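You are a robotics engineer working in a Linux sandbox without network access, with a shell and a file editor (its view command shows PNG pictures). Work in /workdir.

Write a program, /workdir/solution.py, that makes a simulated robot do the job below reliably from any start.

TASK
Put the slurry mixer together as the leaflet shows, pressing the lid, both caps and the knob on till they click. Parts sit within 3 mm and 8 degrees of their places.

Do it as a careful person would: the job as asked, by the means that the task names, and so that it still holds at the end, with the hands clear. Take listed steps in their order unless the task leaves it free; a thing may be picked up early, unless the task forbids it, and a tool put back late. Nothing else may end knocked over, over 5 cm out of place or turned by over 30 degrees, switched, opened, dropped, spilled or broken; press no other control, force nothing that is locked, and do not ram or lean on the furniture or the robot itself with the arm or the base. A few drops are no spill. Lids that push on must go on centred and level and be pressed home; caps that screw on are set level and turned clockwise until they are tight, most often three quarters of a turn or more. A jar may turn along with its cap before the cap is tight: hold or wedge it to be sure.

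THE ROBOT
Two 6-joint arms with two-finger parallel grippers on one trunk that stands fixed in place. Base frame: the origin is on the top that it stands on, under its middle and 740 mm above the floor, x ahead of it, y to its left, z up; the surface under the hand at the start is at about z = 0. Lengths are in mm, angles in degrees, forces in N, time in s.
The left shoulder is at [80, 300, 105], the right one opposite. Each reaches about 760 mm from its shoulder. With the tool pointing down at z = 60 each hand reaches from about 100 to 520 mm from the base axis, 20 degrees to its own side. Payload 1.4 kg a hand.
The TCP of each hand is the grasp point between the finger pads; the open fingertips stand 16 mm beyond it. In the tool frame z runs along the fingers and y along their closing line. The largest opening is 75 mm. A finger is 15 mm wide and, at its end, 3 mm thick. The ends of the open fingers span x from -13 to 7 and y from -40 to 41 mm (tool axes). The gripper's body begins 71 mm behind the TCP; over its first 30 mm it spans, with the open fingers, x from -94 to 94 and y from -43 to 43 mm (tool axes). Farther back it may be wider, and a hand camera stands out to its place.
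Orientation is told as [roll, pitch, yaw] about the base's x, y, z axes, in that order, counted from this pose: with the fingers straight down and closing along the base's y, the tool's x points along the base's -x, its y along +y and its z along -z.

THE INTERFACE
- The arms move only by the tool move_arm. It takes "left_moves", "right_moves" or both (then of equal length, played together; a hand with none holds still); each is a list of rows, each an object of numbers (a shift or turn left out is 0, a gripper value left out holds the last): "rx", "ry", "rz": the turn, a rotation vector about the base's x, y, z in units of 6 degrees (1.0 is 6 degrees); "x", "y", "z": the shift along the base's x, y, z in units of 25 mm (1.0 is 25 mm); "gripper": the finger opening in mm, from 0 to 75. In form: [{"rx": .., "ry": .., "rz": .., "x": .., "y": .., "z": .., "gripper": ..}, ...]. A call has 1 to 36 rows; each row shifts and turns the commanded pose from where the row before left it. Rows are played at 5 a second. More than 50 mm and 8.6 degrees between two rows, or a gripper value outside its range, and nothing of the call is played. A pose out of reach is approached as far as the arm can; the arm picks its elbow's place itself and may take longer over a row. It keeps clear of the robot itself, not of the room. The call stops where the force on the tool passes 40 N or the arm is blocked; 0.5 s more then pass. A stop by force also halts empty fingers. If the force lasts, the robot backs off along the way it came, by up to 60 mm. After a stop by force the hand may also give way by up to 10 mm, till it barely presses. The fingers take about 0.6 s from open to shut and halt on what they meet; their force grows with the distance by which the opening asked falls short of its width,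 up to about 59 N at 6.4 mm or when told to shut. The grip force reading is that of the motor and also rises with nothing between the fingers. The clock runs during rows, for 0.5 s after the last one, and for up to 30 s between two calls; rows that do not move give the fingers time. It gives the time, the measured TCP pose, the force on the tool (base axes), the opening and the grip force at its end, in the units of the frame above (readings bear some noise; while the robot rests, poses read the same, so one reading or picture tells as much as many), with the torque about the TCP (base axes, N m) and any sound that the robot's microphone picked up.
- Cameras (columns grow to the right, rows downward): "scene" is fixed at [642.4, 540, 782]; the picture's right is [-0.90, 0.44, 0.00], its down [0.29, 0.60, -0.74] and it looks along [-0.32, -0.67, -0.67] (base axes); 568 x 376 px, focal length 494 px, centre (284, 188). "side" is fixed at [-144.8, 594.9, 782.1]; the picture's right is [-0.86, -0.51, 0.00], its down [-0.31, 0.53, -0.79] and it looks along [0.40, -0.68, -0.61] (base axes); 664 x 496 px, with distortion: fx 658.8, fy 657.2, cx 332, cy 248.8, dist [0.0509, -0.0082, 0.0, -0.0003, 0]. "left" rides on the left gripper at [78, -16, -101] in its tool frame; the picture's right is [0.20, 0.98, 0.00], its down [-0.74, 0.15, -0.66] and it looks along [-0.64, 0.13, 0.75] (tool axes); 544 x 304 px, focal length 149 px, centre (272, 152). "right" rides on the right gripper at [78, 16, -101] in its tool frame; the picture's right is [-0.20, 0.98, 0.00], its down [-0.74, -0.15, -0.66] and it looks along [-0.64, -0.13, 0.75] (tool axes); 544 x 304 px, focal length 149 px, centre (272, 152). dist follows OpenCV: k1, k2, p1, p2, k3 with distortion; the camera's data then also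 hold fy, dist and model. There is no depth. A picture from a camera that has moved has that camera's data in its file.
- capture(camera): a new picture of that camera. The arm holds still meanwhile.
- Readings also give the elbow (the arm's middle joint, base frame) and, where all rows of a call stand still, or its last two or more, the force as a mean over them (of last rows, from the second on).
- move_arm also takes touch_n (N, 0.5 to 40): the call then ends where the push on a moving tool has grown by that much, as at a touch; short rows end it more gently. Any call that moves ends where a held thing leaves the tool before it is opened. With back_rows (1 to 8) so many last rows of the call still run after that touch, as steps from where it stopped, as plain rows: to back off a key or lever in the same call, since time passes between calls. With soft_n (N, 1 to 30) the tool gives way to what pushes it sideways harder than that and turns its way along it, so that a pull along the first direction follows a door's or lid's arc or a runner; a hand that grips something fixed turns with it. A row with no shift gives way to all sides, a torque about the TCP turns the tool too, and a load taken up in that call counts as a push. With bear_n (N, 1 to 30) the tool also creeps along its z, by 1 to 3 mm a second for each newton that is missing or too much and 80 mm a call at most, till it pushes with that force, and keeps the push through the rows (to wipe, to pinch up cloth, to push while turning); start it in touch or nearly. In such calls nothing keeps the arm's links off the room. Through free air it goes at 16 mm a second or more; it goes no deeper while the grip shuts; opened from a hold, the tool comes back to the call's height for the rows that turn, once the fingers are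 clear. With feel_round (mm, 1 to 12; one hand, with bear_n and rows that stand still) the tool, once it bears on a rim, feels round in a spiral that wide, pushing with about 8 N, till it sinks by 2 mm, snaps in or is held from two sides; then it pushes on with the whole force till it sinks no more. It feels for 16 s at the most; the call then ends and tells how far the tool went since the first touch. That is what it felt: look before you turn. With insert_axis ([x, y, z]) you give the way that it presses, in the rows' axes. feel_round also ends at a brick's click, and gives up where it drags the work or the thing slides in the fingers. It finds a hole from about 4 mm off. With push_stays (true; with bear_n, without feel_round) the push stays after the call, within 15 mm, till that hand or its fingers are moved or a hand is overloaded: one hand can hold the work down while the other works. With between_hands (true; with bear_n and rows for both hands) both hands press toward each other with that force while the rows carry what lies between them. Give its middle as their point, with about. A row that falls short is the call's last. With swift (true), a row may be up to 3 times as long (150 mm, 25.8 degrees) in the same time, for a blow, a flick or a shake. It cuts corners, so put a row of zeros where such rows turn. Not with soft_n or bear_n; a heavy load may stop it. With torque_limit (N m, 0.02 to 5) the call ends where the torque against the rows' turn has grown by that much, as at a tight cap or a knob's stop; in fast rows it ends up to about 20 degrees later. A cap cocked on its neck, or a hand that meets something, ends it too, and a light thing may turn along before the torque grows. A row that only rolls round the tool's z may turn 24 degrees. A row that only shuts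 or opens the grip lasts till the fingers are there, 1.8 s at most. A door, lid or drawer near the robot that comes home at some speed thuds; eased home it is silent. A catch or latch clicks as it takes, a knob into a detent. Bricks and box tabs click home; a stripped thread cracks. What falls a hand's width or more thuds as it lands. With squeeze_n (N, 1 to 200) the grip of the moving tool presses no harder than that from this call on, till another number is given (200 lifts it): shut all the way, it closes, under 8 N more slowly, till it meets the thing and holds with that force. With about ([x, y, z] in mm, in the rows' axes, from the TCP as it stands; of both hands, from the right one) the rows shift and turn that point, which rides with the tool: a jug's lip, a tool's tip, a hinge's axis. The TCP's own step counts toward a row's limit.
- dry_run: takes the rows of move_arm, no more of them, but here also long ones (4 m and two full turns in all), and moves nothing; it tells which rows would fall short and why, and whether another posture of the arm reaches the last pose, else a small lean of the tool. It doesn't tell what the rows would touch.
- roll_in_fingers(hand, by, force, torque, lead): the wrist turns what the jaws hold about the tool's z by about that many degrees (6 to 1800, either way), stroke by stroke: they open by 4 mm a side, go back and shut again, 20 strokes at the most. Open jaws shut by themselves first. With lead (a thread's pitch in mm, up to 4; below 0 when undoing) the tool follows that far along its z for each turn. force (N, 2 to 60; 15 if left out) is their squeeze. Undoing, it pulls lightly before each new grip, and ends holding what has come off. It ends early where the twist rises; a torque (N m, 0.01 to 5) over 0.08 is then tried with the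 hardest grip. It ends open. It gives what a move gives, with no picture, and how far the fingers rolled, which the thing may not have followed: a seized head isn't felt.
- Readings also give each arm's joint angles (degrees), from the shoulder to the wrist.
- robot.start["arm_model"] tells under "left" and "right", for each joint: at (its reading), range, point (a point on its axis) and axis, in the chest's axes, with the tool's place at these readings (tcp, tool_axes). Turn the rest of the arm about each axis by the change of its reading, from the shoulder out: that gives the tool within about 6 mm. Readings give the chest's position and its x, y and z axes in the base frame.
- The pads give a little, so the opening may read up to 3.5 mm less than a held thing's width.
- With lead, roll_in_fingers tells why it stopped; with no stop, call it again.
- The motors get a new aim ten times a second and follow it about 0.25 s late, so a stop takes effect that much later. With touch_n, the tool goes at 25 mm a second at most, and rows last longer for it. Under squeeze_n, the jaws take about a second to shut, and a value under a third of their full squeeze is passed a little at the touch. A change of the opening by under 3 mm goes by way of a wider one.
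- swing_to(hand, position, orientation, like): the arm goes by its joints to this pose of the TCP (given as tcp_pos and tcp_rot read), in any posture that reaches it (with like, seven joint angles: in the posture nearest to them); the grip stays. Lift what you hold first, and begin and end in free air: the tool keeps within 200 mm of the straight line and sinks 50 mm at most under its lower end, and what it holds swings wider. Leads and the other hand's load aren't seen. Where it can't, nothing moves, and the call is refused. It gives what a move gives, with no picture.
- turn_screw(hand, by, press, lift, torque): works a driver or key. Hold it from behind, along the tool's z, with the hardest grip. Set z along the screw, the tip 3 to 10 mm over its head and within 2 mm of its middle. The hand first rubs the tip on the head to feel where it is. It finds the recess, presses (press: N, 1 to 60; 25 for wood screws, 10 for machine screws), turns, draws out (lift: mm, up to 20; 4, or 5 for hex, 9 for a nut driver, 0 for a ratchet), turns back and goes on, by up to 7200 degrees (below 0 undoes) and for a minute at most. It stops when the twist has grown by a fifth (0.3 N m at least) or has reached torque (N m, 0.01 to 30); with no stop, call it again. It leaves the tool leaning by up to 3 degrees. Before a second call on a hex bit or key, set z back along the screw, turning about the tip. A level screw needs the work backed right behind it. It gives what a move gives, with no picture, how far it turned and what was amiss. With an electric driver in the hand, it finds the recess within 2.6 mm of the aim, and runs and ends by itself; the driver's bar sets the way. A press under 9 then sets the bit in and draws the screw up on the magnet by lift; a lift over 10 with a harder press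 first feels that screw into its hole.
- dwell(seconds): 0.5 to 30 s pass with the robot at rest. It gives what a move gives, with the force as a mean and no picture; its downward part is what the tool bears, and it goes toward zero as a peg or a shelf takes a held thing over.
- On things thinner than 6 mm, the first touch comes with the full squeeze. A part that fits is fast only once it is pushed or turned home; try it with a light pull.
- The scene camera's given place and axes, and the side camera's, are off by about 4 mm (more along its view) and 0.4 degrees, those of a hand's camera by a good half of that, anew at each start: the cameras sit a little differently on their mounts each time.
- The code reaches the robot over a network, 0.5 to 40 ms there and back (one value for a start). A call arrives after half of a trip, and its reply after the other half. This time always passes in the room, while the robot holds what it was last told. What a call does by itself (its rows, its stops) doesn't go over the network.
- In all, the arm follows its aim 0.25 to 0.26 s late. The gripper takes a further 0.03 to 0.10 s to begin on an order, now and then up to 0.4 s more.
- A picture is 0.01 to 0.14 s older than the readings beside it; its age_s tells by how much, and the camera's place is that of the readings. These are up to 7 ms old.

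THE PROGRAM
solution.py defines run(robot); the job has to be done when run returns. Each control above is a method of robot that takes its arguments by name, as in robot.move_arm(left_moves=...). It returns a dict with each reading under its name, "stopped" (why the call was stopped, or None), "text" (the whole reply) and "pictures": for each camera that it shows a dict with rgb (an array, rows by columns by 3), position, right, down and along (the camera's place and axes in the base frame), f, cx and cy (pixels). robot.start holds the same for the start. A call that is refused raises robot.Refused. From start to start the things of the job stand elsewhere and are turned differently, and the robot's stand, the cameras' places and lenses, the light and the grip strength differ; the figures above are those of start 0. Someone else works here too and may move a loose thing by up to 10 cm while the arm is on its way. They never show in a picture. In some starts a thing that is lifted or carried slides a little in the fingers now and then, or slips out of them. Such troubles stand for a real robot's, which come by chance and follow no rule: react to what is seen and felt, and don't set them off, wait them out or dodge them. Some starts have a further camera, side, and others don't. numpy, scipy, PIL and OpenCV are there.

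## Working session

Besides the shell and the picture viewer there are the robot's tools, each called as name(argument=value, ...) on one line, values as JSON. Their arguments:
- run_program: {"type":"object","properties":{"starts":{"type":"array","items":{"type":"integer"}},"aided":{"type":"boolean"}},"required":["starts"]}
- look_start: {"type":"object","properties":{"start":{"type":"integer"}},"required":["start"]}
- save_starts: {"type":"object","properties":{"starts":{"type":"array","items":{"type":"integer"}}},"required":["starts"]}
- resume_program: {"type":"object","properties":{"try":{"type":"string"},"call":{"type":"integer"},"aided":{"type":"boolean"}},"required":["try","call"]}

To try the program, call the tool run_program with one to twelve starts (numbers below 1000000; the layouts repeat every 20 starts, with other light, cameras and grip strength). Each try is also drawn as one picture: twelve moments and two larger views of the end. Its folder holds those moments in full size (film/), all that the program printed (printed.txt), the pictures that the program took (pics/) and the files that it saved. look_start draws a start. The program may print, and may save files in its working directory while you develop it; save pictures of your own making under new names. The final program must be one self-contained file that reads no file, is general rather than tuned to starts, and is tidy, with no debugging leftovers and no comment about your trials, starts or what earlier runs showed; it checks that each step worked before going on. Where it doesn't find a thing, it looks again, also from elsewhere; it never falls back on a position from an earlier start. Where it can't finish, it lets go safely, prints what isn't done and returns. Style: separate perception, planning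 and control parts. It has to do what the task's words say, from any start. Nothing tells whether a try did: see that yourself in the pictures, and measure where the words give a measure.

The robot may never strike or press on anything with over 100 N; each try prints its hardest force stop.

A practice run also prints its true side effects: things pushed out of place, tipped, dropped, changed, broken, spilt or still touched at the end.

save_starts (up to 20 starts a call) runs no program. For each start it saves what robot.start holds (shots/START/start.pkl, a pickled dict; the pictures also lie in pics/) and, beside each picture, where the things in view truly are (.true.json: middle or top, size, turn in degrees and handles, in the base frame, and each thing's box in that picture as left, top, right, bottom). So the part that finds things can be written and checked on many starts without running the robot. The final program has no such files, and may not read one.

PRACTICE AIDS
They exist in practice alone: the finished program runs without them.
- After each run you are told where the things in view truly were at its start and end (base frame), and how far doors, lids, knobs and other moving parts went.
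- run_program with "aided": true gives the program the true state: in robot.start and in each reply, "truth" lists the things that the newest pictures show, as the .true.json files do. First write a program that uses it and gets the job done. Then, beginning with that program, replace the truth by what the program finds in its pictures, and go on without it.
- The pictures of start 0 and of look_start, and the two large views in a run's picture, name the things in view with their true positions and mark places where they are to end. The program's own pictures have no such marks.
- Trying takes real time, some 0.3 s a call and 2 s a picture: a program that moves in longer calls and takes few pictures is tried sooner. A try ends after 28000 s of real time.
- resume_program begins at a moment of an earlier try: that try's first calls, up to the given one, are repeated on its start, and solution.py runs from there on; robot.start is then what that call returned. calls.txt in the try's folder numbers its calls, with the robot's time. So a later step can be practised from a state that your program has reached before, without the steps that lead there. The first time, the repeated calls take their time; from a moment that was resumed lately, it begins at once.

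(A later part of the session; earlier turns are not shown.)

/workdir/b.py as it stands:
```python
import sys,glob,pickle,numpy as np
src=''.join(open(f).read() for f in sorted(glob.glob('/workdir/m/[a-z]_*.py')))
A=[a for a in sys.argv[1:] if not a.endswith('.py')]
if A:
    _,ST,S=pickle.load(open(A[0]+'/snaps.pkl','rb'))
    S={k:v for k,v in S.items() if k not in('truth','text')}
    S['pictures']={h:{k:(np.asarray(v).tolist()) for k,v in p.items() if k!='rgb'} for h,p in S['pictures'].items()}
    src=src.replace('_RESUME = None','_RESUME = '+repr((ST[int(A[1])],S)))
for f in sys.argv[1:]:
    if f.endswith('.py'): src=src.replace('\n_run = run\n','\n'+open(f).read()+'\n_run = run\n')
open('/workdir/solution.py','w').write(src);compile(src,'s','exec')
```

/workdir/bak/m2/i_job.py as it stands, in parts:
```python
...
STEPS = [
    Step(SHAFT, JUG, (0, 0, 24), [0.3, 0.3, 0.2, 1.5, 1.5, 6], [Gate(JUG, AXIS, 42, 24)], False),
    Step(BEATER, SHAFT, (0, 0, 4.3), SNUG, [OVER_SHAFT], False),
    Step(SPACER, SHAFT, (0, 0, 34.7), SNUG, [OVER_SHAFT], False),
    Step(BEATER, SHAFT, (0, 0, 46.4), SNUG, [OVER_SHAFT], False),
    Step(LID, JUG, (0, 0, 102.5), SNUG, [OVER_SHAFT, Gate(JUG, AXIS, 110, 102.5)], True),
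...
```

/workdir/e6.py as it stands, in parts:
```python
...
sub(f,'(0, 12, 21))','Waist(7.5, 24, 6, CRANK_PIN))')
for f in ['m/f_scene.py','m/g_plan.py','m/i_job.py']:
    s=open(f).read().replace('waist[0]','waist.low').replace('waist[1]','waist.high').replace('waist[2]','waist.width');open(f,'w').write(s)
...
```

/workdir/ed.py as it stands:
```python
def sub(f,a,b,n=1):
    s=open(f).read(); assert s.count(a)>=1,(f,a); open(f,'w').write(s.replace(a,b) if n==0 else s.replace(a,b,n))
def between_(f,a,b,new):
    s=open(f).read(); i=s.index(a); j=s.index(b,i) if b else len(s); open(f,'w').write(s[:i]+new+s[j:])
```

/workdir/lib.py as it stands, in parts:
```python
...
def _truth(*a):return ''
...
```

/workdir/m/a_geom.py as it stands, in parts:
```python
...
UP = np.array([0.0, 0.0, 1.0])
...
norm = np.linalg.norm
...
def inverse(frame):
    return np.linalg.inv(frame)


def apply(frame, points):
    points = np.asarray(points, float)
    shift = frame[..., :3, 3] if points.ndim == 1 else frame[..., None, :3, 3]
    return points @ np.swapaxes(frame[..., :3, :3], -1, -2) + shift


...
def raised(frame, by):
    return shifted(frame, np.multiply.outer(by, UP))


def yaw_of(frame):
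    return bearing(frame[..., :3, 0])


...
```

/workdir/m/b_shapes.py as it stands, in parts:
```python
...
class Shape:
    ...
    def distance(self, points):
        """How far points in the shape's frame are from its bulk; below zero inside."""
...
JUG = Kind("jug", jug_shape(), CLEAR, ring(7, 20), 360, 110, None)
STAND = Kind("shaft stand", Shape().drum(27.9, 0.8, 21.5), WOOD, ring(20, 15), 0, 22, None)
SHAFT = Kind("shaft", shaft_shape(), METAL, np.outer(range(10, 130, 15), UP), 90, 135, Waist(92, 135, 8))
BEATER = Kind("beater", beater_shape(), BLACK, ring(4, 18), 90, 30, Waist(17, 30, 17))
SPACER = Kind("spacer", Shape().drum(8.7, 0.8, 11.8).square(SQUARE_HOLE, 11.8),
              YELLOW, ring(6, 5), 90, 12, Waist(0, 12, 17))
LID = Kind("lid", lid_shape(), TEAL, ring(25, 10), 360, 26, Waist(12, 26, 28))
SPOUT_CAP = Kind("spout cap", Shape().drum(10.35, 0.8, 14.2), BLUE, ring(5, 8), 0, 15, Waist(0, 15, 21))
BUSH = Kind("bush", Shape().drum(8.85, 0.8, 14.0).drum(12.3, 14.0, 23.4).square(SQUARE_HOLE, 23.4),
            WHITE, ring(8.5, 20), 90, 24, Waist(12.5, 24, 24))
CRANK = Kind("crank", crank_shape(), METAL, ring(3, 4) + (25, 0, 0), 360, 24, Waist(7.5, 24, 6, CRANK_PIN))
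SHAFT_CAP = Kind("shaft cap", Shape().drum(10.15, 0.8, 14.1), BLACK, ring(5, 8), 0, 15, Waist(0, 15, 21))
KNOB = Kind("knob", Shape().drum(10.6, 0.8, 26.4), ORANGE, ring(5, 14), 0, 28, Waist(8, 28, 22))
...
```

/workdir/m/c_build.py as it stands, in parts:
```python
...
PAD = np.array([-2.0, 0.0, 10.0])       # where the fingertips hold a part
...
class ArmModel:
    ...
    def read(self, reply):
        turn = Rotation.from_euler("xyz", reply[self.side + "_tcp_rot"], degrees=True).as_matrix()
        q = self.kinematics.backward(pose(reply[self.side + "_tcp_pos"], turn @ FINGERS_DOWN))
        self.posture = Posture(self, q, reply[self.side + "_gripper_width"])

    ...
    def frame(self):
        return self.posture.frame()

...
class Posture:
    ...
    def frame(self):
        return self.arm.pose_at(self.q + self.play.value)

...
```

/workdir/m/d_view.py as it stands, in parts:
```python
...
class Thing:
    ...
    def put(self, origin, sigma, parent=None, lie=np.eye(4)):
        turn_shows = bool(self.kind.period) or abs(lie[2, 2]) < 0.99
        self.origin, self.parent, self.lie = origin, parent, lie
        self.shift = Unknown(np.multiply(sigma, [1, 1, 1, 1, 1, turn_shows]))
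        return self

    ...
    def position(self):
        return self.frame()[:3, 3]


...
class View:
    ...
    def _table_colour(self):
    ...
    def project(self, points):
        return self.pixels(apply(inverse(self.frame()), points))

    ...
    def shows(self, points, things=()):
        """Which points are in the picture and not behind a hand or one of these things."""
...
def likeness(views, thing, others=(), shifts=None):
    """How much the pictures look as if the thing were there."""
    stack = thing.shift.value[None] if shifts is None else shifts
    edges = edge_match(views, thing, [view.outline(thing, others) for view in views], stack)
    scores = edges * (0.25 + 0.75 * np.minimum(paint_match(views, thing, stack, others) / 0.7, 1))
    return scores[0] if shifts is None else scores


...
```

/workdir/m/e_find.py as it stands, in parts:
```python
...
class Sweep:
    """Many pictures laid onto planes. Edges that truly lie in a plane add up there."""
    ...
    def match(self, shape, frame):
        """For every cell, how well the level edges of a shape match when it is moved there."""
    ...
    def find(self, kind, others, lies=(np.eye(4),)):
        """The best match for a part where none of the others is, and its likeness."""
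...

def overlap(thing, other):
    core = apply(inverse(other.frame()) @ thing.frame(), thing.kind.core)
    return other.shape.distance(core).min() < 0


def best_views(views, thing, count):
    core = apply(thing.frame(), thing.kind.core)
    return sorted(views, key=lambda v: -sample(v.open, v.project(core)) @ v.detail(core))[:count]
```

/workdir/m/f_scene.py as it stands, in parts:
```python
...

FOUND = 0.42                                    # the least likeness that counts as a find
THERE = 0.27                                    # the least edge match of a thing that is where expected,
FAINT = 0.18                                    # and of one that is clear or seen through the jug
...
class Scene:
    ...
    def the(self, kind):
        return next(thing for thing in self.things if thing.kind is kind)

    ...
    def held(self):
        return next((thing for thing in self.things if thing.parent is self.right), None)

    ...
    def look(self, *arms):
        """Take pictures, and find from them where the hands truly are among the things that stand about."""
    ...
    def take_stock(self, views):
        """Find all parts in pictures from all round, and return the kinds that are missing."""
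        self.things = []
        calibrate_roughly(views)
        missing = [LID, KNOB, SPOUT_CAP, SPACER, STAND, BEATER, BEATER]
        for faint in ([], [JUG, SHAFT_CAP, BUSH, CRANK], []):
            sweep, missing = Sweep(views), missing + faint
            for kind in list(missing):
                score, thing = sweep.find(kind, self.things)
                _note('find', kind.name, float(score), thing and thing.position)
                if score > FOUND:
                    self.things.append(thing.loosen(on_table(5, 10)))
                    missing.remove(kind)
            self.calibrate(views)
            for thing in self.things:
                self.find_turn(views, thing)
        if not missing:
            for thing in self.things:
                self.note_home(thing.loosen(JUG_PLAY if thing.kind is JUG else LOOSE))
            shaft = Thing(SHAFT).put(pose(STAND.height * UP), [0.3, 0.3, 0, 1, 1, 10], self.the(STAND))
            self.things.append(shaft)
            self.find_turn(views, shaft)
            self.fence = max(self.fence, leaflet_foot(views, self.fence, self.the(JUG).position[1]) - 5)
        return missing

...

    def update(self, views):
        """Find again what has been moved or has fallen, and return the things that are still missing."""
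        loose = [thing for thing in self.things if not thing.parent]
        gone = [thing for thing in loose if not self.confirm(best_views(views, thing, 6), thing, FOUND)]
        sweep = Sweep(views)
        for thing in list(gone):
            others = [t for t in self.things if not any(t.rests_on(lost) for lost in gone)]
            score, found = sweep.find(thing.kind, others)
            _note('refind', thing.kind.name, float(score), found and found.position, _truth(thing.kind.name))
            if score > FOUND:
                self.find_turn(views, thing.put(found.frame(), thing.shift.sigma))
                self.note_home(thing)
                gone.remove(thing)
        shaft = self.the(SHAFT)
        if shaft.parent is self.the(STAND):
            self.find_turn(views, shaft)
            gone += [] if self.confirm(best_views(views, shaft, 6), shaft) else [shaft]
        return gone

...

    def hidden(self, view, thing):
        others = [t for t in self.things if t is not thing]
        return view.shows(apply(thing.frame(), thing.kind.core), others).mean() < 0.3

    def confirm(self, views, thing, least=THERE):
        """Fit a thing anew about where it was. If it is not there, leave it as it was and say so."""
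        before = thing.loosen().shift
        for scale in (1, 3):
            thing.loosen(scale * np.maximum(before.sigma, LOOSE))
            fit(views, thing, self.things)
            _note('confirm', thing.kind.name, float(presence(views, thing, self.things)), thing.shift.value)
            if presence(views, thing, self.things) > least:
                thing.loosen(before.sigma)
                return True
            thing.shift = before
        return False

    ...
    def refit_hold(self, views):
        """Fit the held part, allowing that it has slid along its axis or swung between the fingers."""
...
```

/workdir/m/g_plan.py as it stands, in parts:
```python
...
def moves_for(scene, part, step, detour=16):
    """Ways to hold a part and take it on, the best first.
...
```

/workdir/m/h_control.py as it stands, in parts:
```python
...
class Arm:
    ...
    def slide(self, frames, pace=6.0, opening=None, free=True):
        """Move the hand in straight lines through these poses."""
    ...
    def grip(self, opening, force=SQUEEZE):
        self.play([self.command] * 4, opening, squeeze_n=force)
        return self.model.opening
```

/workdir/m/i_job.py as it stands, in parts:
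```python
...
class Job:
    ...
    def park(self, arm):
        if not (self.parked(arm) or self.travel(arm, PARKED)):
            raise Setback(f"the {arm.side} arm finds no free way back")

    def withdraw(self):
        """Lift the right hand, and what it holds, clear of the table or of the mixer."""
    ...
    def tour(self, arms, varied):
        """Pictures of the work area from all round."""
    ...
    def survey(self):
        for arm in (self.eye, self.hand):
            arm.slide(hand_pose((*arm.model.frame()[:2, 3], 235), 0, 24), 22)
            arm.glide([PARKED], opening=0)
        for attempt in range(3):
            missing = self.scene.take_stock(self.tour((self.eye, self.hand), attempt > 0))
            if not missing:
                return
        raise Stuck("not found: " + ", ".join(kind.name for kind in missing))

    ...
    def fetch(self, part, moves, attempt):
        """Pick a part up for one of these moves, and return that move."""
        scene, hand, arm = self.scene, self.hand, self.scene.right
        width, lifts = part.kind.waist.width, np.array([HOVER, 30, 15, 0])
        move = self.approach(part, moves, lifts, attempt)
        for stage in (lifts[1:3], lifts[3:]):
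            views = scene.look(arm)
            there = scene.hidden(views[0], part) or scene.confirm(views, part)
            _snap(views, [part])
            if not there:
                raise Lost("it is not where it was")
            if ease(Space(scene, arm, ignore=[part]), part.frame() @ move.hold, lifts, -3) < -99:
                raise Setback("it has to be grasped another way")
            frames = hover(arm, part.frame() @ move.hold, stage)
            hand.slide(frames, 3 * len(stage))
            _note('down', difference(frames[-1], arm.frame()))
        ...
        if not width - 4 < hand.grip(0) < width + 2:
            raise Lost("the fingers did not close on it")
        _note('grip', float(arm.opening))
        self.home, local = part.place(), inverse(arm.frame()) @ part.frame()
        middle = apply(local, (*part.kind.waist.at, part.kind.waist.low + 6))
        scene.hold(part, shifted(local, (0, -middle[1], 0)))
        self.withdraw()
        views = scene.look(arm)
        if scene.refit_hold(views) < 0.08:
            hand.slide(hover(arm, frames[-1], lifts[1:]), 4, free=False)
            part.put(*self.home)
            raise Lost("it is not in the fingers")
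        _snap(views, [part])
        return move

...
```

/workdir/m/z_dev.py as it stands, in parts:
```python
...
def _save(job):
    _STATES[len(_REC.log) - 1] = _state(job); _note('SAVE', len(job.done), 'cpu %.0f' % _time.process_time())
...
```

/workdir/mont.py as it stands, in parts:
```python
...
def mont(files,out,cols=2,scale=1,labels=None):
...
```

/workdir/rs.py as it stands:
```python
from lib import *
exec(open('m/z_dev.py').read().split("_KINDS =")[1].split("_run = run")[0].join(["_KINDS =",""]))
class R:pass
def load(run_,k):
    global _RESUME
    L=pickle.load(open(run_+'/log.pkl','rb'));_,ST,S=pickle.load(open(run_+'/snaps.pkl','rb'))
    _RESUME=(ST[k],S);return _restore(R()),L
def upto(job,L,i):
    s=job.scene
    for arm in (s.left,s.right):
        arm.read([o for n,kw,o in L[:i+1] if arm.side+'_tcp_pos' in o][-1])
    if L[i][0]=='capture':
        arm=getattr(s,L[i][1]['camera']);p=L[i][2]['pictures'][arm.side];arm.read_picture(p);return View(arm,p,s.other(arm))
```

```bash
cd /workdir; cat > d5.py <<'E'
from rs import *
job,L=load('runs/022_start26',44);s=job.scene
ims=[]
for i in (47,49,54,140):
    v=upto(job,L,i)
    u=v.project(apply(s.right.frame(),PAD)) if i>50 else v.project(s.the(SPACER).position+5*UP)
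    print(i,v._table_colour(),v.hsv[int(u[1]),int(u[0])],v.rgb[int(u[1]),int(u[0])],[t['centre'] for t in L[i-1][2]['truth'] if 'spacer' in t['name']])
    ims.append(v.rgb[...,::-1].astype('u1'))
job,L=load('runs/021_start11',44);s=job.scene
for i in (47,49):
    ims.append(upto(job,L,i).rgb[...,::-1].astype('u1'))
mont(ims,'v/a.png',3,1.3)
print(yaw_of(s.the(SHAFT).frame()),yaw_of(s.the(JUG).frame()))
E
timeout 200 python3 d5.py
```

```text
47 [132.38 130.29 108.01] [32.16  0.33  0.82] [108.  90.  59.] [[470.0, -105.0, 6.0]]
49 [132.57 130.4  107.69] [34.42  0.37  0.88] [117.  97.  60.] [[470.0, -105.0, 6.0]]
54 [131.7  129.4  107.19] [33.39  0.25  0.72] [95. 83. 58.] [[469.0, -104.0, 51.0]]
140 [131.73 127.74 107.31] [39.    0.78  0.59] [78. 55. 14.] [[471.0, -100.0, 59.0]]
79.34429544181086 8.903018202659574
```

View /workdir/v/a.png

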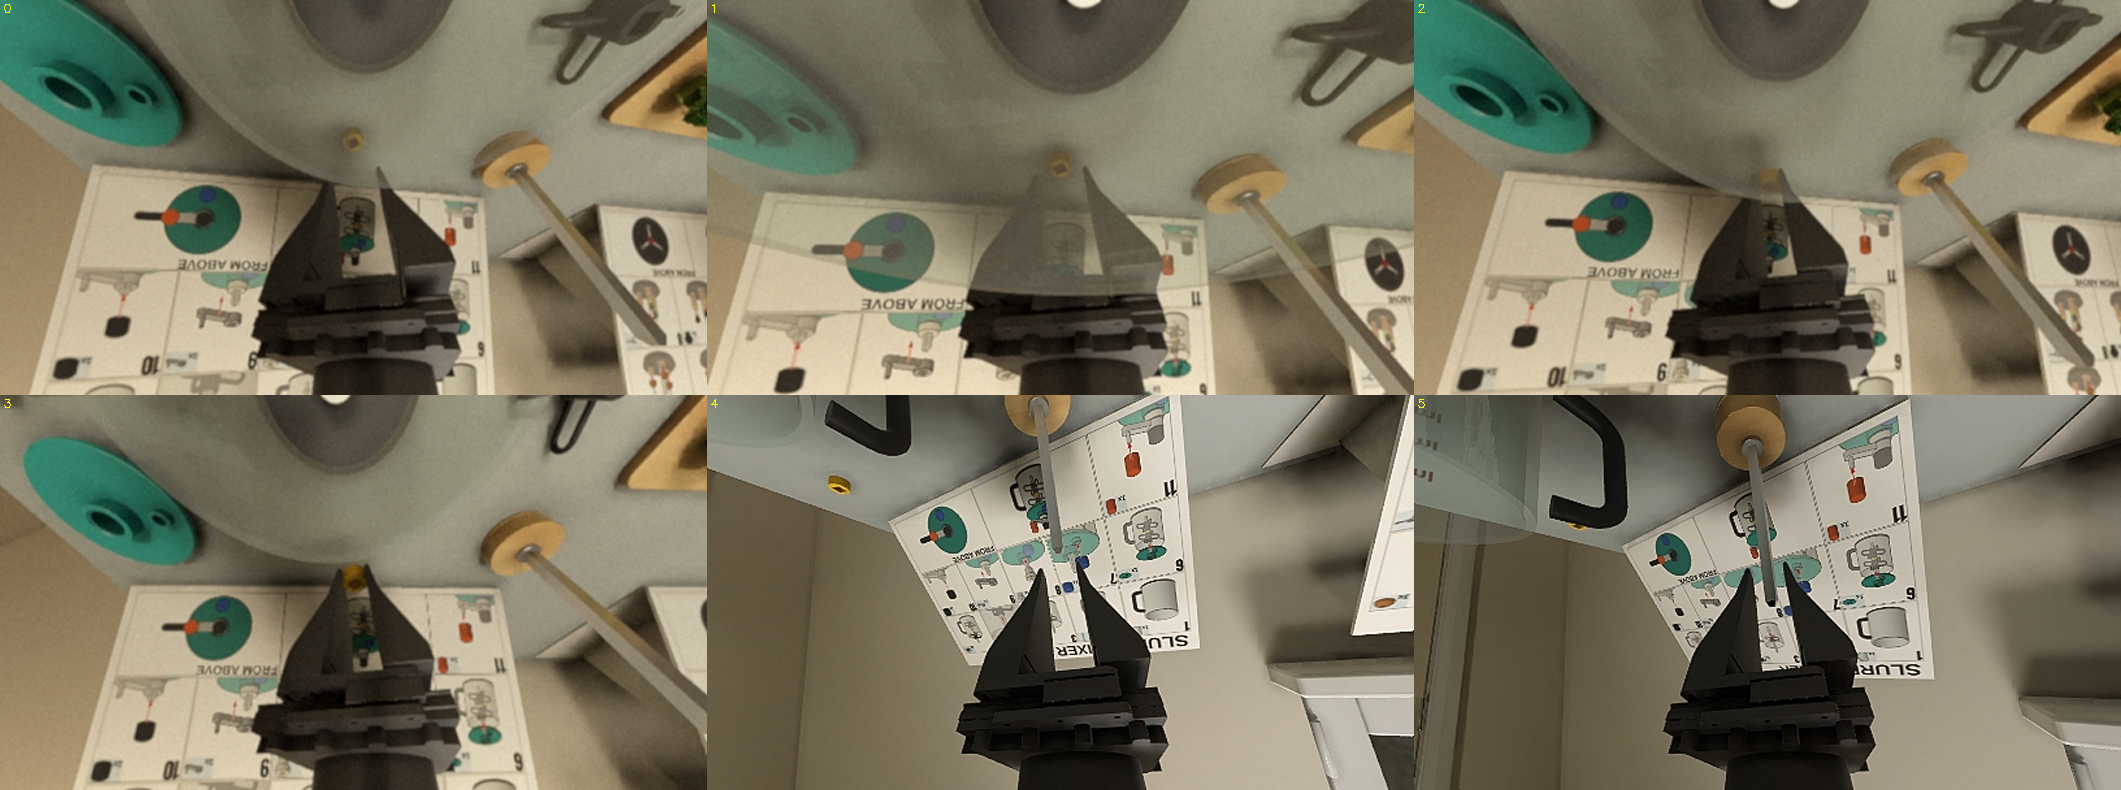

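```bash
cd /workdir && cat > e1.py <<'E'
from ed import *
between_('m/f_scene.py','''    def hidden(self''','''    def confirm(self''','''    def hidden(self, view, thing):
        """Whether a picture cannot show a thing well, since it is behind another or behind the jug's wall."""
        core, others = apply(thing.frame(), thing.kind.core), [t for t in self.things if t is not thing]
        sight = apply(inverse(self.the(JUG).frame()), np.linspace(view.frame()[:3, 3], core.mean(0), 200))
        return view.shows(core, others).mean() < 0.3 or JUG.shape.distance(sight).min() < 4

''')
sub('m/i_job.py','scene.hidden(views[0], part) or scene.confirm(views, part)','scene.confirm(views, part) or scene.hidden(views[0], part)')
sub('m/i_job.py','if scene.refit_hold(views) < 0.08:','if scene.refit_hold(views) < 0.08 and not scene.hidden(views[0], part):')
sub('m/f_scene.py','[0.3, 0.3, 0, 1, 1, 10]','[0.3, 0.3, 0, 1, 1, 3]')
E
python3 e1.py; grep -l "left the tool" runs/*/notes.txt runs/*/printed.txt; cat > d6.py <<'E'
import pickle,glob,sys
for f in sorted(glob.glob('runs/0[12]*/notes.txt')):
    if 'left the tool' in open(f).read():
        L=pickle.load(open(f[:-9]+'log.pkl','rb'))
        for i,(n,kw,o) in enumerate(L):
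            if 'left the tool' in str(o.get('stopped')):
                print(f,i,len(kw['right_moves']),o['text'].split('\n')[0][:200],o['stopped'],o['right_tcp_pos'],o['right_gripper_width'])
                p=[q for n2,k2,q in L[:i] if 'right_tcp_pos' in q][-1];print('   before',p['right_tcp_pos'],p['right_gripper_width'],p['right_finger_force'])
                print('   ',[(t['name'],t['centre'],t['tilt'],u['centre']) for t in o.get('truth',[]) for u in p['truth'] if t['name']==u['name'] and 1.5<sum(abs(a-b) for a,b in zip(t['centre'],u['centre']))<90])
E
timeout 300 python3 d6.py; grep -h " hold " runs/02[012]*/notes.txt | awk '{ if ($4-$3>0.12) print }' | sed 's/  */ /g' | cut -c1-150 | head -30
```

```text
runs/018_start5/notes.txt
runs/019_start7/notes.txt
runs/018_start5/printed.txt
runs/019_start7/printed.txt
runs/018_start5/notes.txt 192 16 time: 490.9 stopped in row 13 (right hand): the held thing left the tool; the commanded pose is now the measured one [281.4, -77.9, 84.0] 0.0
   before [280.0, -78.3, 34.9] 16.6 36.2
    [('wire beater', [284.0, -78.0, 15.0], 0, [286.0, -74.0, 15.0]), ('mushroom cap', [242.0, 35.0, 21.0], 0, [242.0, 107.0, 21.0]), ('pineapple chunk', [314.0, 33.0, 18.0], 0, [313.0, 106.0, 18.0]), ('mushroom cap', [242.0, 107.0, 21.0], 0, [242.0, 35.0, 21.0]), ('pineapple chunk', [313.0, 106.0, 18.0], 0, [314.0, 33.0, 18.0])]
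runs/019_start7/notes.txt 251 16 time: 623.4 stopped in row 10 (right hand): the held thing left the tool; the commanded pose is now the measured one [323.1, -283.6, 75.6] 0.0
   before [321.8, -284.2, 36.5] 27.4 36.5
    [('wire beater', [366.0, -120.0, 43.0], 0, [366.0, -121.0, 85.0]), ('wire beater', [366.0, -121.0, 85.0], 0, [366.0, -120.0, 43.0])]
143 hold 0.27 0.43 [-2.29 -1.64 -0.38 -0.62 1.01 -0.02] [-3.88 0.45 0.9 0.01 -9.95 -0.32] 16.80
62 hold 0.52 0.66 [-0.19 -0.01 0.64 -1.21 1.07 -1.33] [-0.05 0.03 0.41 -2.59 2.93 -2.66] 7.30
57 hold 0.45 0.73 [ 0.88 -0.11 -2.63 1.95 1.12 1.67] [34.03 0.1 25.39 0.15 3.14 0.29] 6.90
359 hold 0.64 0.77 [-0.5 0.35 0.35 0.27 -0.21 0.1 ] [-3.06 -0.37 4.64 0.11 4.55 0.05] 19.90
207 hold 0.58 0.75 [ 2.45 0.43 2.14 -1.97 -3.66 -2.66] [ 3.48 0.15 6.48 -2.13 -0.44 -3.94] 27.20
401 hold 0.56 0.69 [ 0.52 0.3 -0.96 0.28 1.11 -0.13] [ 1.24 0.35 -1.34 0.1 5.02 -0.02] 21.00
404 hold 0.46 0.61 [ 1.02 0.42 -1.72 0.44 1.36 -0.2 ] [ 1.89 0.33 -1.54 0.41 9.59 -0.18] 21.00
458 hold 0.54 0.70 [ 0.37 -0.31 -0.97 0.31 -0.25 -0.15] [ 2.39 -0.04 -3.34 0.82 8.18 -0.46] 20.60
410 hold 0.68 0.84 [-0.56 -0.54 -0.43 0.4 -0.7 -0.19] [ 0.93 -0.19 -1.89 0.22 5.72 -0.11] 21.10
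431 hold 0.58 0.83 [-0.32 -0.15 -0.53 0.2 -0.33 -0.09] [ 1.11 0. -1.91 0.38 7.37 -0.22] 20.70
268 hold 0.50 0.64 [-0.21 -0.36 -0.82 -0.24 -0.18 0.11] [ 1.64 0.2 -3.33 -0.18 4.05 0.09] 19.70
63 hold 0.45 0.60 [ 2.8 0.24 -2.03 1.07 1.52 0.91] [-0.56 -0.22 6.55 -3.31 1.22 -2.93] 7.20
67 hold 0.44 0.61 [ 0.4 0.06 0.38 1.43 -0.22 2.01] [ 0.1 0.34 0.67 -3.85 2.7 -5.11] 7.30
155 hold 0.46 0.59 [-0.18 0.05 -0.12 -0.16 -0.5 -0.26] [ 0.04 -0.15 1.28 -0.21 15.21 -0.11] 16.30
411 hold 0.45 0.64 [ 0.11 0.03 -0.74 0.1 -0.96 -0.05] [ 2.16 0.32 -3.17 0. 7.55 0.01] 21.10
```

```bash
cd /workdir; cat > d6.py <<'E'
import glob,re,numpy as np
for f in sorted(glob.glob('runs/019*/notes.txt')+glob.glob('runs/02*/notes.txt')):
    name=None;out=[]
    for l in open(f):
        w=l.split()
        if len(w)>2 and w[1]=='grasp': name=w[2]+('' if w[3][0] in '-0123456789' else w[3])
        if len(w)>2 and w[1]=='hold':
            v=[np.array(x.split(),float) for x in re.findall(r'\[(.*?)\]',l)][-1]
            if float(w[3])>float(w[2])+.04 and np.linalg.norm(v[:3])>(10 if name=='shaft' else 5): out.append(f'{w[0]} {name} {w[2]} {w[3]} {v.round().astype(int)}')
        if len(w)>2 and w[1]=='refind': out.append(re.sub(' +',' ',l.strip())[:60])
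    if out: print(f[5:-10],' | '.join(out)[:400])
E
python3 d6.py
```

```text
019_start14 191 refind beater 0.14 [ 93.46 -365.25 0. ] [([340.0, -103.0 | 231 refind beater 0.12 [ 94.97 -365.88 -0. ] [([340.0, -103. | 259 refind beater 0.13 [ 94.3 -364.91 0. ] [([340.0, -103.0, | 300 refind beater 0.07 [521.27 -92.18 0. ] [([340.0, -103.0, | 330 refind beater 0.14 [ 94.59 -364.6 0. ] [([340.0, -103.0, | 372 refind beater 0.07 [521.21 -89.54 0. ] [([340.0, -103.0, | 400 refind beater 0.14
019_start2 78 refind jug 0.54 [ 460.35 -105.93 0. ] [([439.0, -94.0, 55 | 196 spacer 0.45 0.54 [-4 -1  4  0 -4  0]
019_start6 209 lid 0.43 0.62 [ 4  0  7  0  1 -1]
019_start7 57 shaft 0.53 0.71 [22  0 27  1  2  2] | 113 refind beater 0.66 [160.67 109.82 0. ] [([159.0, 109.0,  | 181 refind lid 0.40 [ 320.32 -289.89 -0. ] [([326.0, -287.0, | 181 refind bush 0.32 [ 146.62 -318.94 0. ] [([154.0, -318.0, | 295 lid 0.26 0.68 [ 3  0  8 -2  0 -6]
020_start14 196 refind spacer 0.45 [ 427.64 -108.21 0. ] [([434.0, -105. | 400 refind spacer 0.40 [ 434.25 -136.92 0. ] [([439.0, -134. | 446 refind spacer 0.37 [ 433.48 -135.97 0. ] [([439.0, -134. | 489 refind spacer 0.35 [ 433.28 -137.55 0. ] [([439.0, -134.
021_start0 54 shaft 0.49 0.56 [-14   0  -3   3  -3   2] | 57 shaft 0.45 0.73 [34  0 25  0  3  0]
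021_start11 359 shaftcap 0.64 0.77 [-3  0  5  0  5  0]
021_start15 207 lid 0.58 0.75 [ 3  0  6 -2  0 -4]
021_start4 367 shaftcap 0.70 0.78 [-5  0  5 -1  0  0]
021_start5 433 refind knob 0.76 [ 434.02 -187.52 -0. ] [([431.0, -187.0
022_start16 359 crank 0.52 0.59 [-1 -6  1  3 -1  7]
022_start22 262 refind lid 0.67 [ 393.07 -289.33 -0. ] [([378.0, -295.0,
022_start26 86 refind crank 0.39 [ 154.25 -238.62 0. ] [([168.0, -223.0, | 127 refind crank 0.37 [ 154.74 -238.5 0. ] [([168.0, -223.0,
```

```bash
cd /workdir && cat > d6.py <<'E'
import glob,re,numpy as np,collections
D=collections.defaultdict(list);C=collections.defaultdict(list);S=collections.defaultdict(list)
for f in sorted(glob.glob('runs/019*/notes.txt')+glob.glob('runs/02*/notes.txt')):
    for l in open(f):
        m=re.match(r'\d+ find ([a-z ]+) (\S+)',l)
        if m: D[m[1]].append((float(m[2]),f[5:-10]))
        m=re.match(r'\d+ confirm ([a-z ]+) (\S+)',l)
        if m and 'start14' not in f: C[m[1]].append(float(m[2]))
        m=re.match(r'\d+ sits ([a-z ]+) \S+ \[(.*?)\] (\S+)',l)
        if m and '019' not in f: S[m[1]].append((max(map(float,m[2].split()[:4])),float(m[3])))
for k,v in D.items(): print(k,sorted(v)[:4],np.median([a for a,b in v]),'| confirm',sorted(C[k])[:6])
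for k,v in S.items(): print('sits',k,sorted(v)[:5])
E
python3 d6.py
```

```text
lid [(0.18, '022_start18'), (0.48, '022_start22'), (0.5, '022_start13'), (0.53, '019_start14')] 0.62 | confirm [-0.0, 0.03, 0.03, 0.04, 0.4, 0.41]
knob [(0.48, '022_start18'), (0.55, '019_start14'), (0.56, '020_start14'), (0.6, '021_start14')] 0.78 | confirm [-0.02, -0.02, 0.02, 0.03, 0.52, 0.54]
spout cap [(0.46, '021_start1'), (0.58, '022_start18'), (0.64, '022_start22'), (0.65, '022_start13')] 0.74 | confirm [0.35, 0.49, 0.53, 0.6, 0.63, 0.63]
spacer [(0.44, '022_start13'), (0.49, '019_start14'), (0.49, '022_start22'), (0.5, '019_start6')] 0.62 | confirm [0.31, 0.32, 0.34, 0.43, 0.46, 0.46]
shaft stand [(0.37, '022_start13'), (0.43, '022_start22'), (0.46, '022_start18'), (0.53, '022_start27')] 0.63 | confirm [0.64, 0.66, 0.73, 0.73, 0.75, 0.77]
beater [(0.38, '022_start13'), (0.41, '019_start14'), (0.41, '020_start14'), (0.42, '022_start18')] 0.58 | confirm [0.0, 0.0, 0.01, 0.01, 0.48, 0.53]
jug [(0.47, '022_start26'), (0.49, '020_start12'), (0.49, '022_start22'), (0.5, '022_start13')] 0.54 | confirm [-0.02, 0.02, 0.43, 0.45, 0.45, 0.46]
shaft cap [(0.69, '021_start15'), (0.7, '019_start14'), (0.71, '020_start14'), (0.71, '021_start14')] 0.8 | confirm [0.59, 0.6, 0.62, 0.62, 0.65, 0.65]
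bush [(0.51, '022_start27'), (0.53, '019_start7'), (0.55, '020_start12'), (0.56, '020_start9')] 0.62 | confirm [0.04, 0.34, 0.34, 0.42, 0.42, 0.43]
crank [(0.46, '022_start26'), (0.51, '019_start6'), (0.51, '020_start14'), (0.52, '019_start14')] 0.62 | confirm [0.3, 0.34, 0.37, 0.37, 0.38, 0.39]
sits shaft [(0.31, 0.22), (0.37, 0.3), (0.46, 0.37), (0.46, 0.38), (0.48, 0.39)]
sits beater [(0.2, 0.11), (0.22, 0.1), (0.22, 0.16), (0.23, 0.11), (0.25, 0.09)]
sits spacer [(0.36, 0.15), (0.46, 0.24), (0.52, 0.25), (0.56, 0.2), (0.57, 0.22)]
sits bush [(0.58, 0.19), (0.59, 0.17), (0.61, 0.16), (0.61, 0.2), (0.61, 0.27)]
sits crank [(0.18, 0.11), (0.31, 0.23), (0.35, 0.15), (0.4, 0.1), (0.41, 0.2)]
sits knob [(0.65, 0.32)]
```

```bash
cd /workdir; cat > d7.py <<'E'
from rs import *
_note=lambda *a:0
for run_ in sys.argv[1:]:
    ST=pickle.load(open('runs/'+run_+'/snaps.pkl','rb'))[1];k=min(ST)
    job,L=load('runs/'+run_,k);s=job.scene
    V=[v for v in (upto(job,L,i) for i in range(1,k+1) if L[i][0]=='capture')]
    sw=Sweep(V);out=[]
    for kind in (LID,KNOB,SPOUT_CAP,SPACER,STAND,BEATER,JUG,SHAFT_CAP,BUSH,CRANK):
        sc,t=sw.find(kind,s.things);tr=s.the(kind)
        out.append(f'{kind.name[:7]} {likeness(best_views(V,tr,6),tr,s.things):.2f}/{sc:.2f}'+(f'{t.position[:2].round()}' if sc>.28 else ''))
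    print(run_,' '.join(out),flush=True)
E
(timeout 560 python3 d7.py 022_start26 022_start13 022_start18 021_start5 021_start0 022_start27 022_start17 021_start10 > o1.txt & timeout 560 python3 d7.py 022_start22 021_start1 021_start4 021_start15 022_start19 020_start12 022_start16 021_start11 >o2.txt; wait; cat o1.txt o2.txt)
```

```text
022_start26 lid 0.57/0.10 knob 0.74/0.09 spout c 0.73/0.09 spacer 0.56/0.19 shaft s 0.68/0.33[399. 124.] beater 0.61/0.16 jug 0.45/0.12 shaft c 0.79/0.20 bush 0.58/0.18 crank 0.44/0.30[ 291. -239.]
022_start13 lid 0.60/0.09 knob 0.77/0.08 spout c 0.73/0.09 spacer 0.63/0.14 shaft s 0.67/0.36[395. 126.] beater 0.60/0.15 jug 0.51/0.14 shaft c 0.74/0.19 bush 0.69/0.25 crank 0.63/0.32[ 220. -198.]
022_start18 lid 0.68/0.09 knob 0.74/0.09 spout c 0.73/0.07 spacer 0.71/0.23 shaft s 0.72/0.37[397. 125.] beater 0.61/0.12 jug 0.50/0.13 shaft c 0.80/0.22 bush 0.56/0.25 crank 0.66/0.27
021_start5 lid 0.65/0.09 knob 0.76/0.08 spout c 0.75/0.07 spacer 0.61/0.19 shaft s 0.76/0.40[238.  25.] beater 0.62/0.06 jug 0.58/0.13 shaft c 0.79/0.26 bush 0.55/0.19 crank 0.62/0.26
021_start0 lid 0.67/0.09 knob 0.83/0.09 spout c 0.72/0.08 spacer 0.67/0.17 shaft s 0.76/0.32[390. 128.] beater 0.60/0.05 jug 0.51/0.13 shaft c 0.78/0.23 bush 0.62/0.20 crank 0.56/0.28
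022_start27 lid 0.67/0.12 knob 0.82/0.09 spout c 0.72/0.08 spacer 0.62/0.19 shaft s 0.74/0.31[398. 121.] beater 0.57/0.13 jug 0.52/0.14 shaft c 0.81/0.19 bush 0.48/0.22 crank 0.59/0.26
022_start17 lid 0.66/0.10 knob 0.83/0.09 spout c 0.79/0.08 spacer 0.68/0.15 shaft s 0.73/0.35[386. 127.] beater 0.62/0.16 jug 0.54/0.12 shaft c 0.84/0.23 bush 0.54/0.19 crank 0.65/0.30[451. -60.]
021_start10 lid 0.68/0.12 knob 0.78/0.09 spout c 0.80/0.08 spacer 0.64/0.17 shaft s 0.76/0.35[396. 126.] beater 0.66/0.13 jug 0.54/0.13 shaft c 0.82/0.24 bush 0.71/0.30[ 287. -318.] crank 0.67/0.22
022_start22 lid 0.66/0.09 knob 0.77/0.08 spout c 0.76/0.09 spacer 0.61/0.14 shaft s 0.67/0.36[242. 132.] beater 0.63/0.13 jug 0.49/0.13 shaft c 0.83/0.21 bush 0.63/0.40[254. 214.] crank 0.68/0.27
021_start1 lid 0.65/0.09 knob 0.74/0.09 spout c 0.55/0.08 spacer 0.72/0.18 shaft s 0.76/0.32[394. 126.] beater 0.60/0.05 jug 0.51/0.13 shaft c 0.83/0.22 bush 0.64/0.24 crank 0.60/0.26
021_start4 lid 0.65/0.09 knob 0.79/0.07 spout c 0.72/0.07 spacer 0.75/0.15 shaft s 0.75/0.33[394. 131.] beater 0.63/0.14 jug 0.50/0.13 shaft c 0.75/0.26 bush 0.70/0.22 crank 0.57/0.30[539.  61.]
021_start15 lid 0.70/0.13 knob 0.82/0.10 spout c 0.75/0.08 spacer 0.69/0.14 shaft s 0.76/0.31[234. 128.] beater 0.65/0.05 jug 0.56/0.14 shaft c 0.66/0.22 bush 0.70/0.18 crank 0.59/0.43[ 210. -226.]
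022_start19 lid 0.62/0.09 knob 0.79/0.08 spout c 0.75/0.08 spacer 0.65/0.14 shaft s 0.72/0.34[234. 209.] beater 0.61/0.14 jug 0.57/0.15 shaft c 0.66/0.21 bush 0.50/0.23 crank 0.59/0.28
020_start12 lid 0.60/0.09 knob 0.81/0.08 spout c 0.69/0.09 spacer 0.56/0.19 shaft s 0.75/0.34[389. 130.] beater 0.58/0.05 jug 0.51/0.12 shaft c 0.74/0.21 bush 0.53/0.17 crank 0.57/0.29[ 148. -251.]
022_start16 lid 0.72/0.12 knob 0.81/0.08 spout c 0.77/0.09 spacer 0.71/0.17 shaft s 0.66/0.34[391. 126.] beater 0.55/0.13 jug 0.43/0.15 shaft c 0.77/0.18 bush 0.55/0.29[ 256. -336.] crank 0.61/0.26
021_start11 lid 0.71/0.09 knob 0.84/0.11 spout c 0.70/0.09 spacer 0.72/0.21 shaft s 0.72/0.36[390. 129.] beater 0.62/0.14 jug 0.52/0.12 shaft c 0.71/0.22 bush 0.56/0.21 crank 0.59/0.29[ 458. -286.]
```

```bash
cd /workdir && cat > e1.py <<'E'
from ed import *
f='m/f_scene.py'
sub(f,'''FOUND = 0.42                                    # the least likeness that counts as a find
''','')
sub(f,'if score > FOUND:\n                    self.things','if score > enough(kind):\n                    self.things')
sub(f,'if score > FOUND:','if score > enough(thing.kind):')
sub(f,'''missing = [LID, KNOB, SPOUT_CAP, SPACER, STAND, BEATER, BEATER]
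        for faint in ([], [JUG, SHAFT_CAP''','''missing = [LID, KNOB, SPOUT_CAP, SPACER, BEATER, BEATER]
        for faint in ([], [STAND, JUG, SHAFT_CAP''')
sub(f,'''    def update(self, views):
        """Find again what has been moved or has fallen, and return the things that are still missing."""
        loose = [thing for thing in self.things if not thing.parent]
        gone = [thing for thing in loose if not self.confirm(best_views(views, thing, 6), thing, FOUND)]
''','''    def update(self, views, sought):
        """Find anew the sought part and whatever else has been moved, and return what is still missing."""
        loose = [thing for thing in self.things if not thing.parent]
        gone = [thing for thing in loose if thing is sought or not self.confirm(best_views(views, thing, 6), thing)]
''')
sub(f,'def confirm(self, views, thing, least=THERE):','def confirm(self, views, thing):')
sub(f,'self.things) > least:','self.things) > THERE:')
sub('m/i_job.py','attempt > 0))\n            if part not in gone','attempt > 0), part)\n            if part not in gone')
sub('m/e_find.py','''def overlap(thing''','''def enough(kind):
    """The least likeness that counts as a find: less for see-through things, more for a plain wooden disc."""
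    return {JUG: 0.3, BEATER: 0.32, STAND: 0.5}.get(kind, 0.36)


def overlap(thing''')
E
python3 e1.py; cat > x_drop.py <<'E'
_NM={SHAFT:'square shaft',BEATER:'wire beater',SPACER:'beater spacer',LID:'mixer lid',SPOUT_CAP:'spout cap',BUSH:'shaft bush',CRANK:'mixer crank',SHAFT_CAP:'shaft cap',KNOB:'crank knob'}
def run(robot):
    job=Job(robot);job.survey();_save(job);s=job.scene;h=job.hand;arm=s.right
    for step in STEPS[2:]+STEPS[:1]:
        part=s.the(step.kind);out=[]
        for k in range(3):
            try:
                job.fetch(part,moves_for(s,part,step),k)
                h.slide(raised(arm.frame(),-10))
                h.grip(part.kind.waist.width+6);h.grip(part.kind.waist.width+16)
                part.put(*job.home)
                T=min(_truth(_NM[part.kind]),key=lambda t:norm(np.array(t[0])-part.position))
                out.append((T[2],round(norm((np.array(T[0])-part.position)[:2]))))
                if T[2]>15 or not s.confirm(s.look(arm),part): break
            except Setback as e:
                out.append(str(e)[:20]);h.grip(part.kind.waist.width+16);job.withdraw()
                if part is s.held(): part.put(*job.home)
                break
            except ValueError: out.append('unseen');break
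        print(part.kind.name,out)
    job.park(h);_save(job);job.tour((job.hand,job.eye),False)
E
python3 b.py x_drop.py
```

```text
(no output)
```

run_program(starts=[8,10,16,3], aided=true)

```text
start 8: the program ran to its end; ended at 741 s after 338 calls; force stops 0; side effects: none; picture: runs/023_start8/film.png
truly, at the start (base frame, mm): mixer jug middle [373.0, -123.0, 55.0], turned 75.0 degrees; square shaft middle [467.0, 46.0, 81.0], turned -90.0 degrees; wire beater middle [120.0, 3.0, 15.0], turned 97.0 degrees; beater spacer middle [399.0, 31.0, 6.0], turned -78.0 degrees; wire beater middle [130.0, -106.0, 15.0], turned -17.0 degrees; shaft bush middle [273.0, -140.0, 12.0], turned -56.0 degrees; mixer crank middle [125.0, -196.0, 12.0], turned 40.0 degrees; mixer lid middle [343.0, -288.0, 13.0], turned 95.0 degrees; shaft cap middle [214.0, -136.0, 8.0], turned 180.0 degrees; crank knob middle [239.0, 48.0, 14.0], turned -177.0 degrees; spout cap middle [233.0, -235.0, 8.0], turned -179.0 degrees; broccoli crown middle [386.0, 279.0, 29.0], turned -146.0 degrees; broccoli crown middle [386.0, 207.0, 29.0], turned -99.0 degrees; pineapple chunk middle [312.0, 279.0, 18.0], turned -177.0 degrees; pineapple chunk middle [313.0, 206.0, 18.0], turned -130.0 degrees; vegetable board middle [314.0, 207.0, 5.0], turned -90.0 degrees
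truly, at the end (base frame, mm): mixer jug middle [373.0, -123.0, 55.0], turned 75.0 degrees; square shaft middle [465.0, 119.0, 7.0], turned -125.0 degrees; wire beater middle [120.0, 3.0, 15.0], turned 97.0 degrees; beater spacer middle [399.0, 31.0, 6.0], turned -79.0 degrees; wire beater middle [138.0, -112.0, 15.0], turned -14.0 degrees; shaft bush middle [233.0, -85.0, 12.0], turned 136.0 degrees; mixer crank middle [132.0, -192.0, 12.0], turned 40.0 degrees; mixer lid middle [335.0, -287.0, 13.0], turned 95.0 degrees; shaft cap middle [215.0, -135.0, 8.0], turned 178.0 degrees; crank knob middle [226.0, 33.0, 11.0], turned 153.0 degrees; spout cap middle [276.0, -213.0, 8.0], turned 52.0 degrees; pineapple chunk middle [312.0, 279.0, 18.0], turned -177.0 degrees; broccoli crown middle [386.0, 279.0, 29.0], turned -146.0 degrees; mushroom cap middle [242.0, 279.0, 21.0], turned 121.0 degrees; pineapple chunk middle [313.0, 206.0, 18.0], turned -130.0 degrees; broccoli crown middle [386.0, 207.0, 29.0], turned -99.0 degrees
spacer [(0, 6), (0, 5), (0, 4)]
beater [(0, 6), (0, 4), (0, 6)]
lid [(0, 11), (0, 17), (0, 11)]
spout cap [(180, 41)]
bush [(180, 71)]
crank [(0, 22), (0, 16), (0, 19)]
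shaft cap [(0, 5), 'the right arm fell s']
knob [(90, 21)]
shaft [(6, 2), 'it is not where it w']

start 10: the program ran to its end; ended at 789 s after 362 calls; force stops 0; side effects: none; picture: runs/023_start10/film.png
truly, at the start (base frame, mm): mixer jug middle [301.0, -112.0, 55.0], turned -87.0 degrees; square shaft middle [451.0, -9.0, 81.0], turned -70.0 degrees; wire beater middle [110.0, -101.0, 15.0], turned -13.0 degrees; beater spacer middle [388.0, -174.0, 6.0], turned 179.0 degrees; wire beater middle [264.0, 25.0, 15.0], turned 114.0 degrees; shaft bush middle [185.0, -131.0, 12.0], turned 177.0 degrees; mixer crank middle [280.0, -300.0, 12.0], turned 128.0 degrees; mixer lid middle [395.0, -291.0, 13.0], turned -114.0 degrees; shaft cap middle [196.0, -175.0, 8.0], turned 12.0 degrees; crank knob middle [212.0, -231.0, 14.0], turned -120.0 degrees; spout cap middle [219.0, -59.0, 8.0], turned -36.0 degrees; broccoli crown middle [386.0, 279.0, 29.0], turned -146.0 degrees; broccoli crown middle [386.0, 207.0, 29.0], turned -99.0 degrees; pineapple chunk middle [312.0, 279.0, 18.0], turned -177.0 degrees; pineapple chunk middle [313.0, 206.0, 18.0], turned -130.0 degrees; vegetable board middle [314.0, 207.0, 5.0], turned -90.0 degrees
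truly, at the end (base frame, mm): mixer jug middle [301.0, -112.0, 55.0], turned -87.0 degrees; square shaft middle [450.0, 53.0, 19.0], turned -112.0 degrees; wire beater middle [114.0, -99.0, 15.0], turned -10.0 degrees; beater spacer middle [390.0, -173.0, 6.0], turned 180.0 degrees; wire beater middle [264.0, 25.0, 15.0], turned 114.0 degrees; shaft bush middle [148.0, -24.0, 12.0], turned -138.0 degrees; mixer crank middle [268.0, -301.0, 12.0], turned 79.0 degrees; mixer lid middle [354.0, -289.0, 13.0], turned -115.0 degrees; shaft cap middle [207.0, -172.0, 11.0], turned -67.0 degrees; crank knob middle [220.0, -233.0, 14.0], turned -118.0 degrees; spout cap middle [244.0, -12.0, 8.0], turned -36.0 degrees; pineapple chunk middle [312.0, 279.0, 18.0], turned -177.0 degrees; broccoli crown middle [386.0, 279.0, 29.0], turned -146.0 degrees; mushroom cap middle [242.0, 279.0, 21.0], turned 121.0 degrees; pineapple chunk middle [313.0, 206.0, 18.0], turned -130.0 degrees; broccoli crown middle [386.0, 207.0, 29.0], turned -99.0 degrees
spacer [(0, 3), (0, 3), (0, 3)]
beater [(0, 4), (0, 2), (0, 2)]
lid [(0, 11), (0, 18), (0, 6)]
spout cap [(0, 9), (0, 2), (180, 59)]
bush [(75, 111)]
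crank [(0, 19), (0, 21), (0, 24)]
shaft cap [(90, 13)]
knob [(0, 2), (0, 7), (0, 8)]
shaft [(102, 66)]

start 16: the program ran to its end; ended at 768 s after 359 calls; force stops 0; side effects: mx bush on the floor; picture: runs/023_start16/film.png
truly, at the start (base frame, mm): mixer jug middle [432.0, -129.0, 55.0], turned -116.0 degrees; square shaft middle [468.0, 3.0, 81.0], turned -91.0 degrees; wire beater middle [136.0, 27.0, 15.0], turned 104.0 degrees; beater spacer middle [327.0, -122.0, 6.0], turned -175.0 degrees; wire beater middle [304.0, 31.0, 15.0], turned -43.0 degrees; shaft bush middle [201.0, -279.0, 12.0], turned 180.0 degrees; mixer crank middle [264.0, -314.0, 12.0], turned 101.0 degrees; mixer lid middle [102.0, -136.0, 13.0], turned -114.0 degrees; shaft cap middle [373.0, -291.0, 8.0], turned -23.0 degrees; crank knob middle [228.0, -83.0, 14.0], turned -164.0 degrees; spout cap middle [213.0, -146.0, 8.0], turned -148.0 degrees; broccoli crown middle [386.0, 279.0, 29.0], turned -146.0 degrees; broccoli crown middle [386.0, 207.0, 29.0], turned -99.0 degrees; pineapple chunk middle [312.0, 279.0, 18.0], turned -177.0 degrees; pineapple chunk middle [313.0, 206.0, 18.0], turned -130.0 degrees; vegetable board middle [314.0, 207.0, 5.0], turned -90.0 degrees
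truly, at the end (base frame, mm): mixer jug middle [432.0, -129.0, 55.0], turned -116.0 degrees; square shaft middle [472.0, 81.0, 7.0], turned -45.0 degrees; wire beater middle [136.0, 27.0, 15.0], turned 104.0 degrees; beater spacer middle [300.0, -142.0, 6.0], turned 68.0 degrees; wire beater middle [304.0, 29.0, 15.0], turned -43.0 degrees; shaft bush middle [285.0, -589.0, -728.0], turned -89.0 degrees; mixer crank middle [265.0, -315.0, 12.0], turned 126.0 degrees; mixer lid middle [103.0, -139.0, 13.0], turned -113.0 degrees; shaft cap middle [381.0, -289.0, 8.0], turned -24.0 degrees; crank knob middle [228.0, -84.0, 14.0], turned -164.0 degrees; spout cap middle [213.0, -147.0, 8.0], turned -148.0 degrees; pineapple chunk middle [312.0, 279.0, 18.0], turned -177.0 degrees; broccoli crown middle [386.0, 279.0, 29.0], turned -146.0 degrees; mushroom cap middle [242.0, 279.0, 21.0], turned 121.0 degrees; pineapple chunk middle [313.0, 206.0, 18.0], turned -130.0 degrees; broccoli crown middle [386.0, 207.0, 29.0], turned -99.0 degrees
spacer [(180, 28)]
beater [(0, 3), (0, 3), (0, 3)]
lid [(0, 7), (0, 9), (0, 9)]
spout cap [(0, 7), (0, 7), (0, 7)]
bush [(89, 243)]
crank [(0, 22), (0, 21), (0, 19)]
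shaft cap [(0, 18), (0, 12), (0, 12)]
knob [(0, 6), (0, 6), (0, 6)]
shaft [(92, 83)]

start 3: the program ran to its end; ended at 700 s after 324 calls; force stops 0; side effects: none; picture: runs/023_start3/film.png
truly, at the start (base frame, mm): mixer jug middle [360.0, -135.0, 55.0], turned -90.0 degrees; square shaft middle [479.0, -51.0, 81.0], turned -89.0 degrees; wire beater middle [205.0, -5.0, 15.0], turned -66.0 degrees; beater spacer middle [196.0, -137.0, 6.0], turned 168.0 degrees; wire beater middle [378.0, 33.0, 15.0], turned -77.0 degrees; shaft bush middle [167.0, -236.0, 12.0], turned -55.0 degrees; mixer crank middle [261.0, -121.0, 12.0], turned -163.0 degrees; mixer lid middle [348.0, -284.0, 13.0], turned -7.0 degrees; shaft cap middle [484.0, -202.0, 8.0], turned 123.0 degrees; crank knob middle [85.0, -134.0, 14.0], turned -43.0 degrees; spout cap middle [219.0, -222.0, 8.0], turned -74.0 degrees; broccoli crown middle [386.0, 279.0, 29.0], turned -146.0 degrees; broccoli crown middle [386.0, 207.0, 29.0], turned -99.0 degrees; pineapple chunk middle [312.0, 279.0, 18.0], turned -177.0 degrees; pineapple chunk middle [313.0, 206.0, 18.0], turned -130.0 degrees; vegetable board middle [314.0, 207.0, 5.0], turned -90.0 degrees
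truly, at the end (base frame, mm): mixer jug middle [360.0, -135.0, 55.0], turned -90.0 degrees; square shaft middle [439.0, 47.0, 7.0], turned -126.0 degrees; wire beater middle [137.0, 16.0, 15.0], turned -157.0 degrees; beater spacer middle [193.0, -142.0, 6.0], turned 160.0 degrees; wire beater middle [378.0, 33.0, 15.0], turned -77.0 degrees; shaft bush middle [100.0, -299.0, 12.0], turned -48.0 degrees; mixer crank middle [257.0, -127.0, 12.0], turned 178.0 degrees; mixer lid middle [352.0, -284.0, 13.0], turned -8.0 degrees; shaft cap middle [449.0, -212.0, 8.0], turned 87.0 degrees; crank knob middle [58.0, -114.0, 11.0], turned -128.0 degrees; spout cap middle [258.0, -205.0, 8.0], turned -57.0 degrees; pineapple chunk middle [312.0, 279.0, 18.0], turned -177.0 degrees; broccoli crown middle [386.0, 279.0, 29.0], turned -146.0 degrees; mushroom cap middle [242.0, 279.0, 21.0], turned 121.0 degrees; pineapple chunk middle [313.0, 206.0, 18.0], turned -130.0 degrees; broccoli crown middle [386.0, 207.0, 29.0], turned -99.0 degrees
spacer [(0, 2), (0, 3), (0, 3)]
beater [(0, 3), (0, 3), (180, 66)]
lid [(0, 3), (0, 7), (0, 6)]
spout cap [(180, 46)]
bush [(75, 89)]
crank [(0, 18), (0, 19), (0, 17)]
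shaft cap [(0, 3), (180, 34)]
knob [(90, 32)]
shaft [(92, 104)]
```

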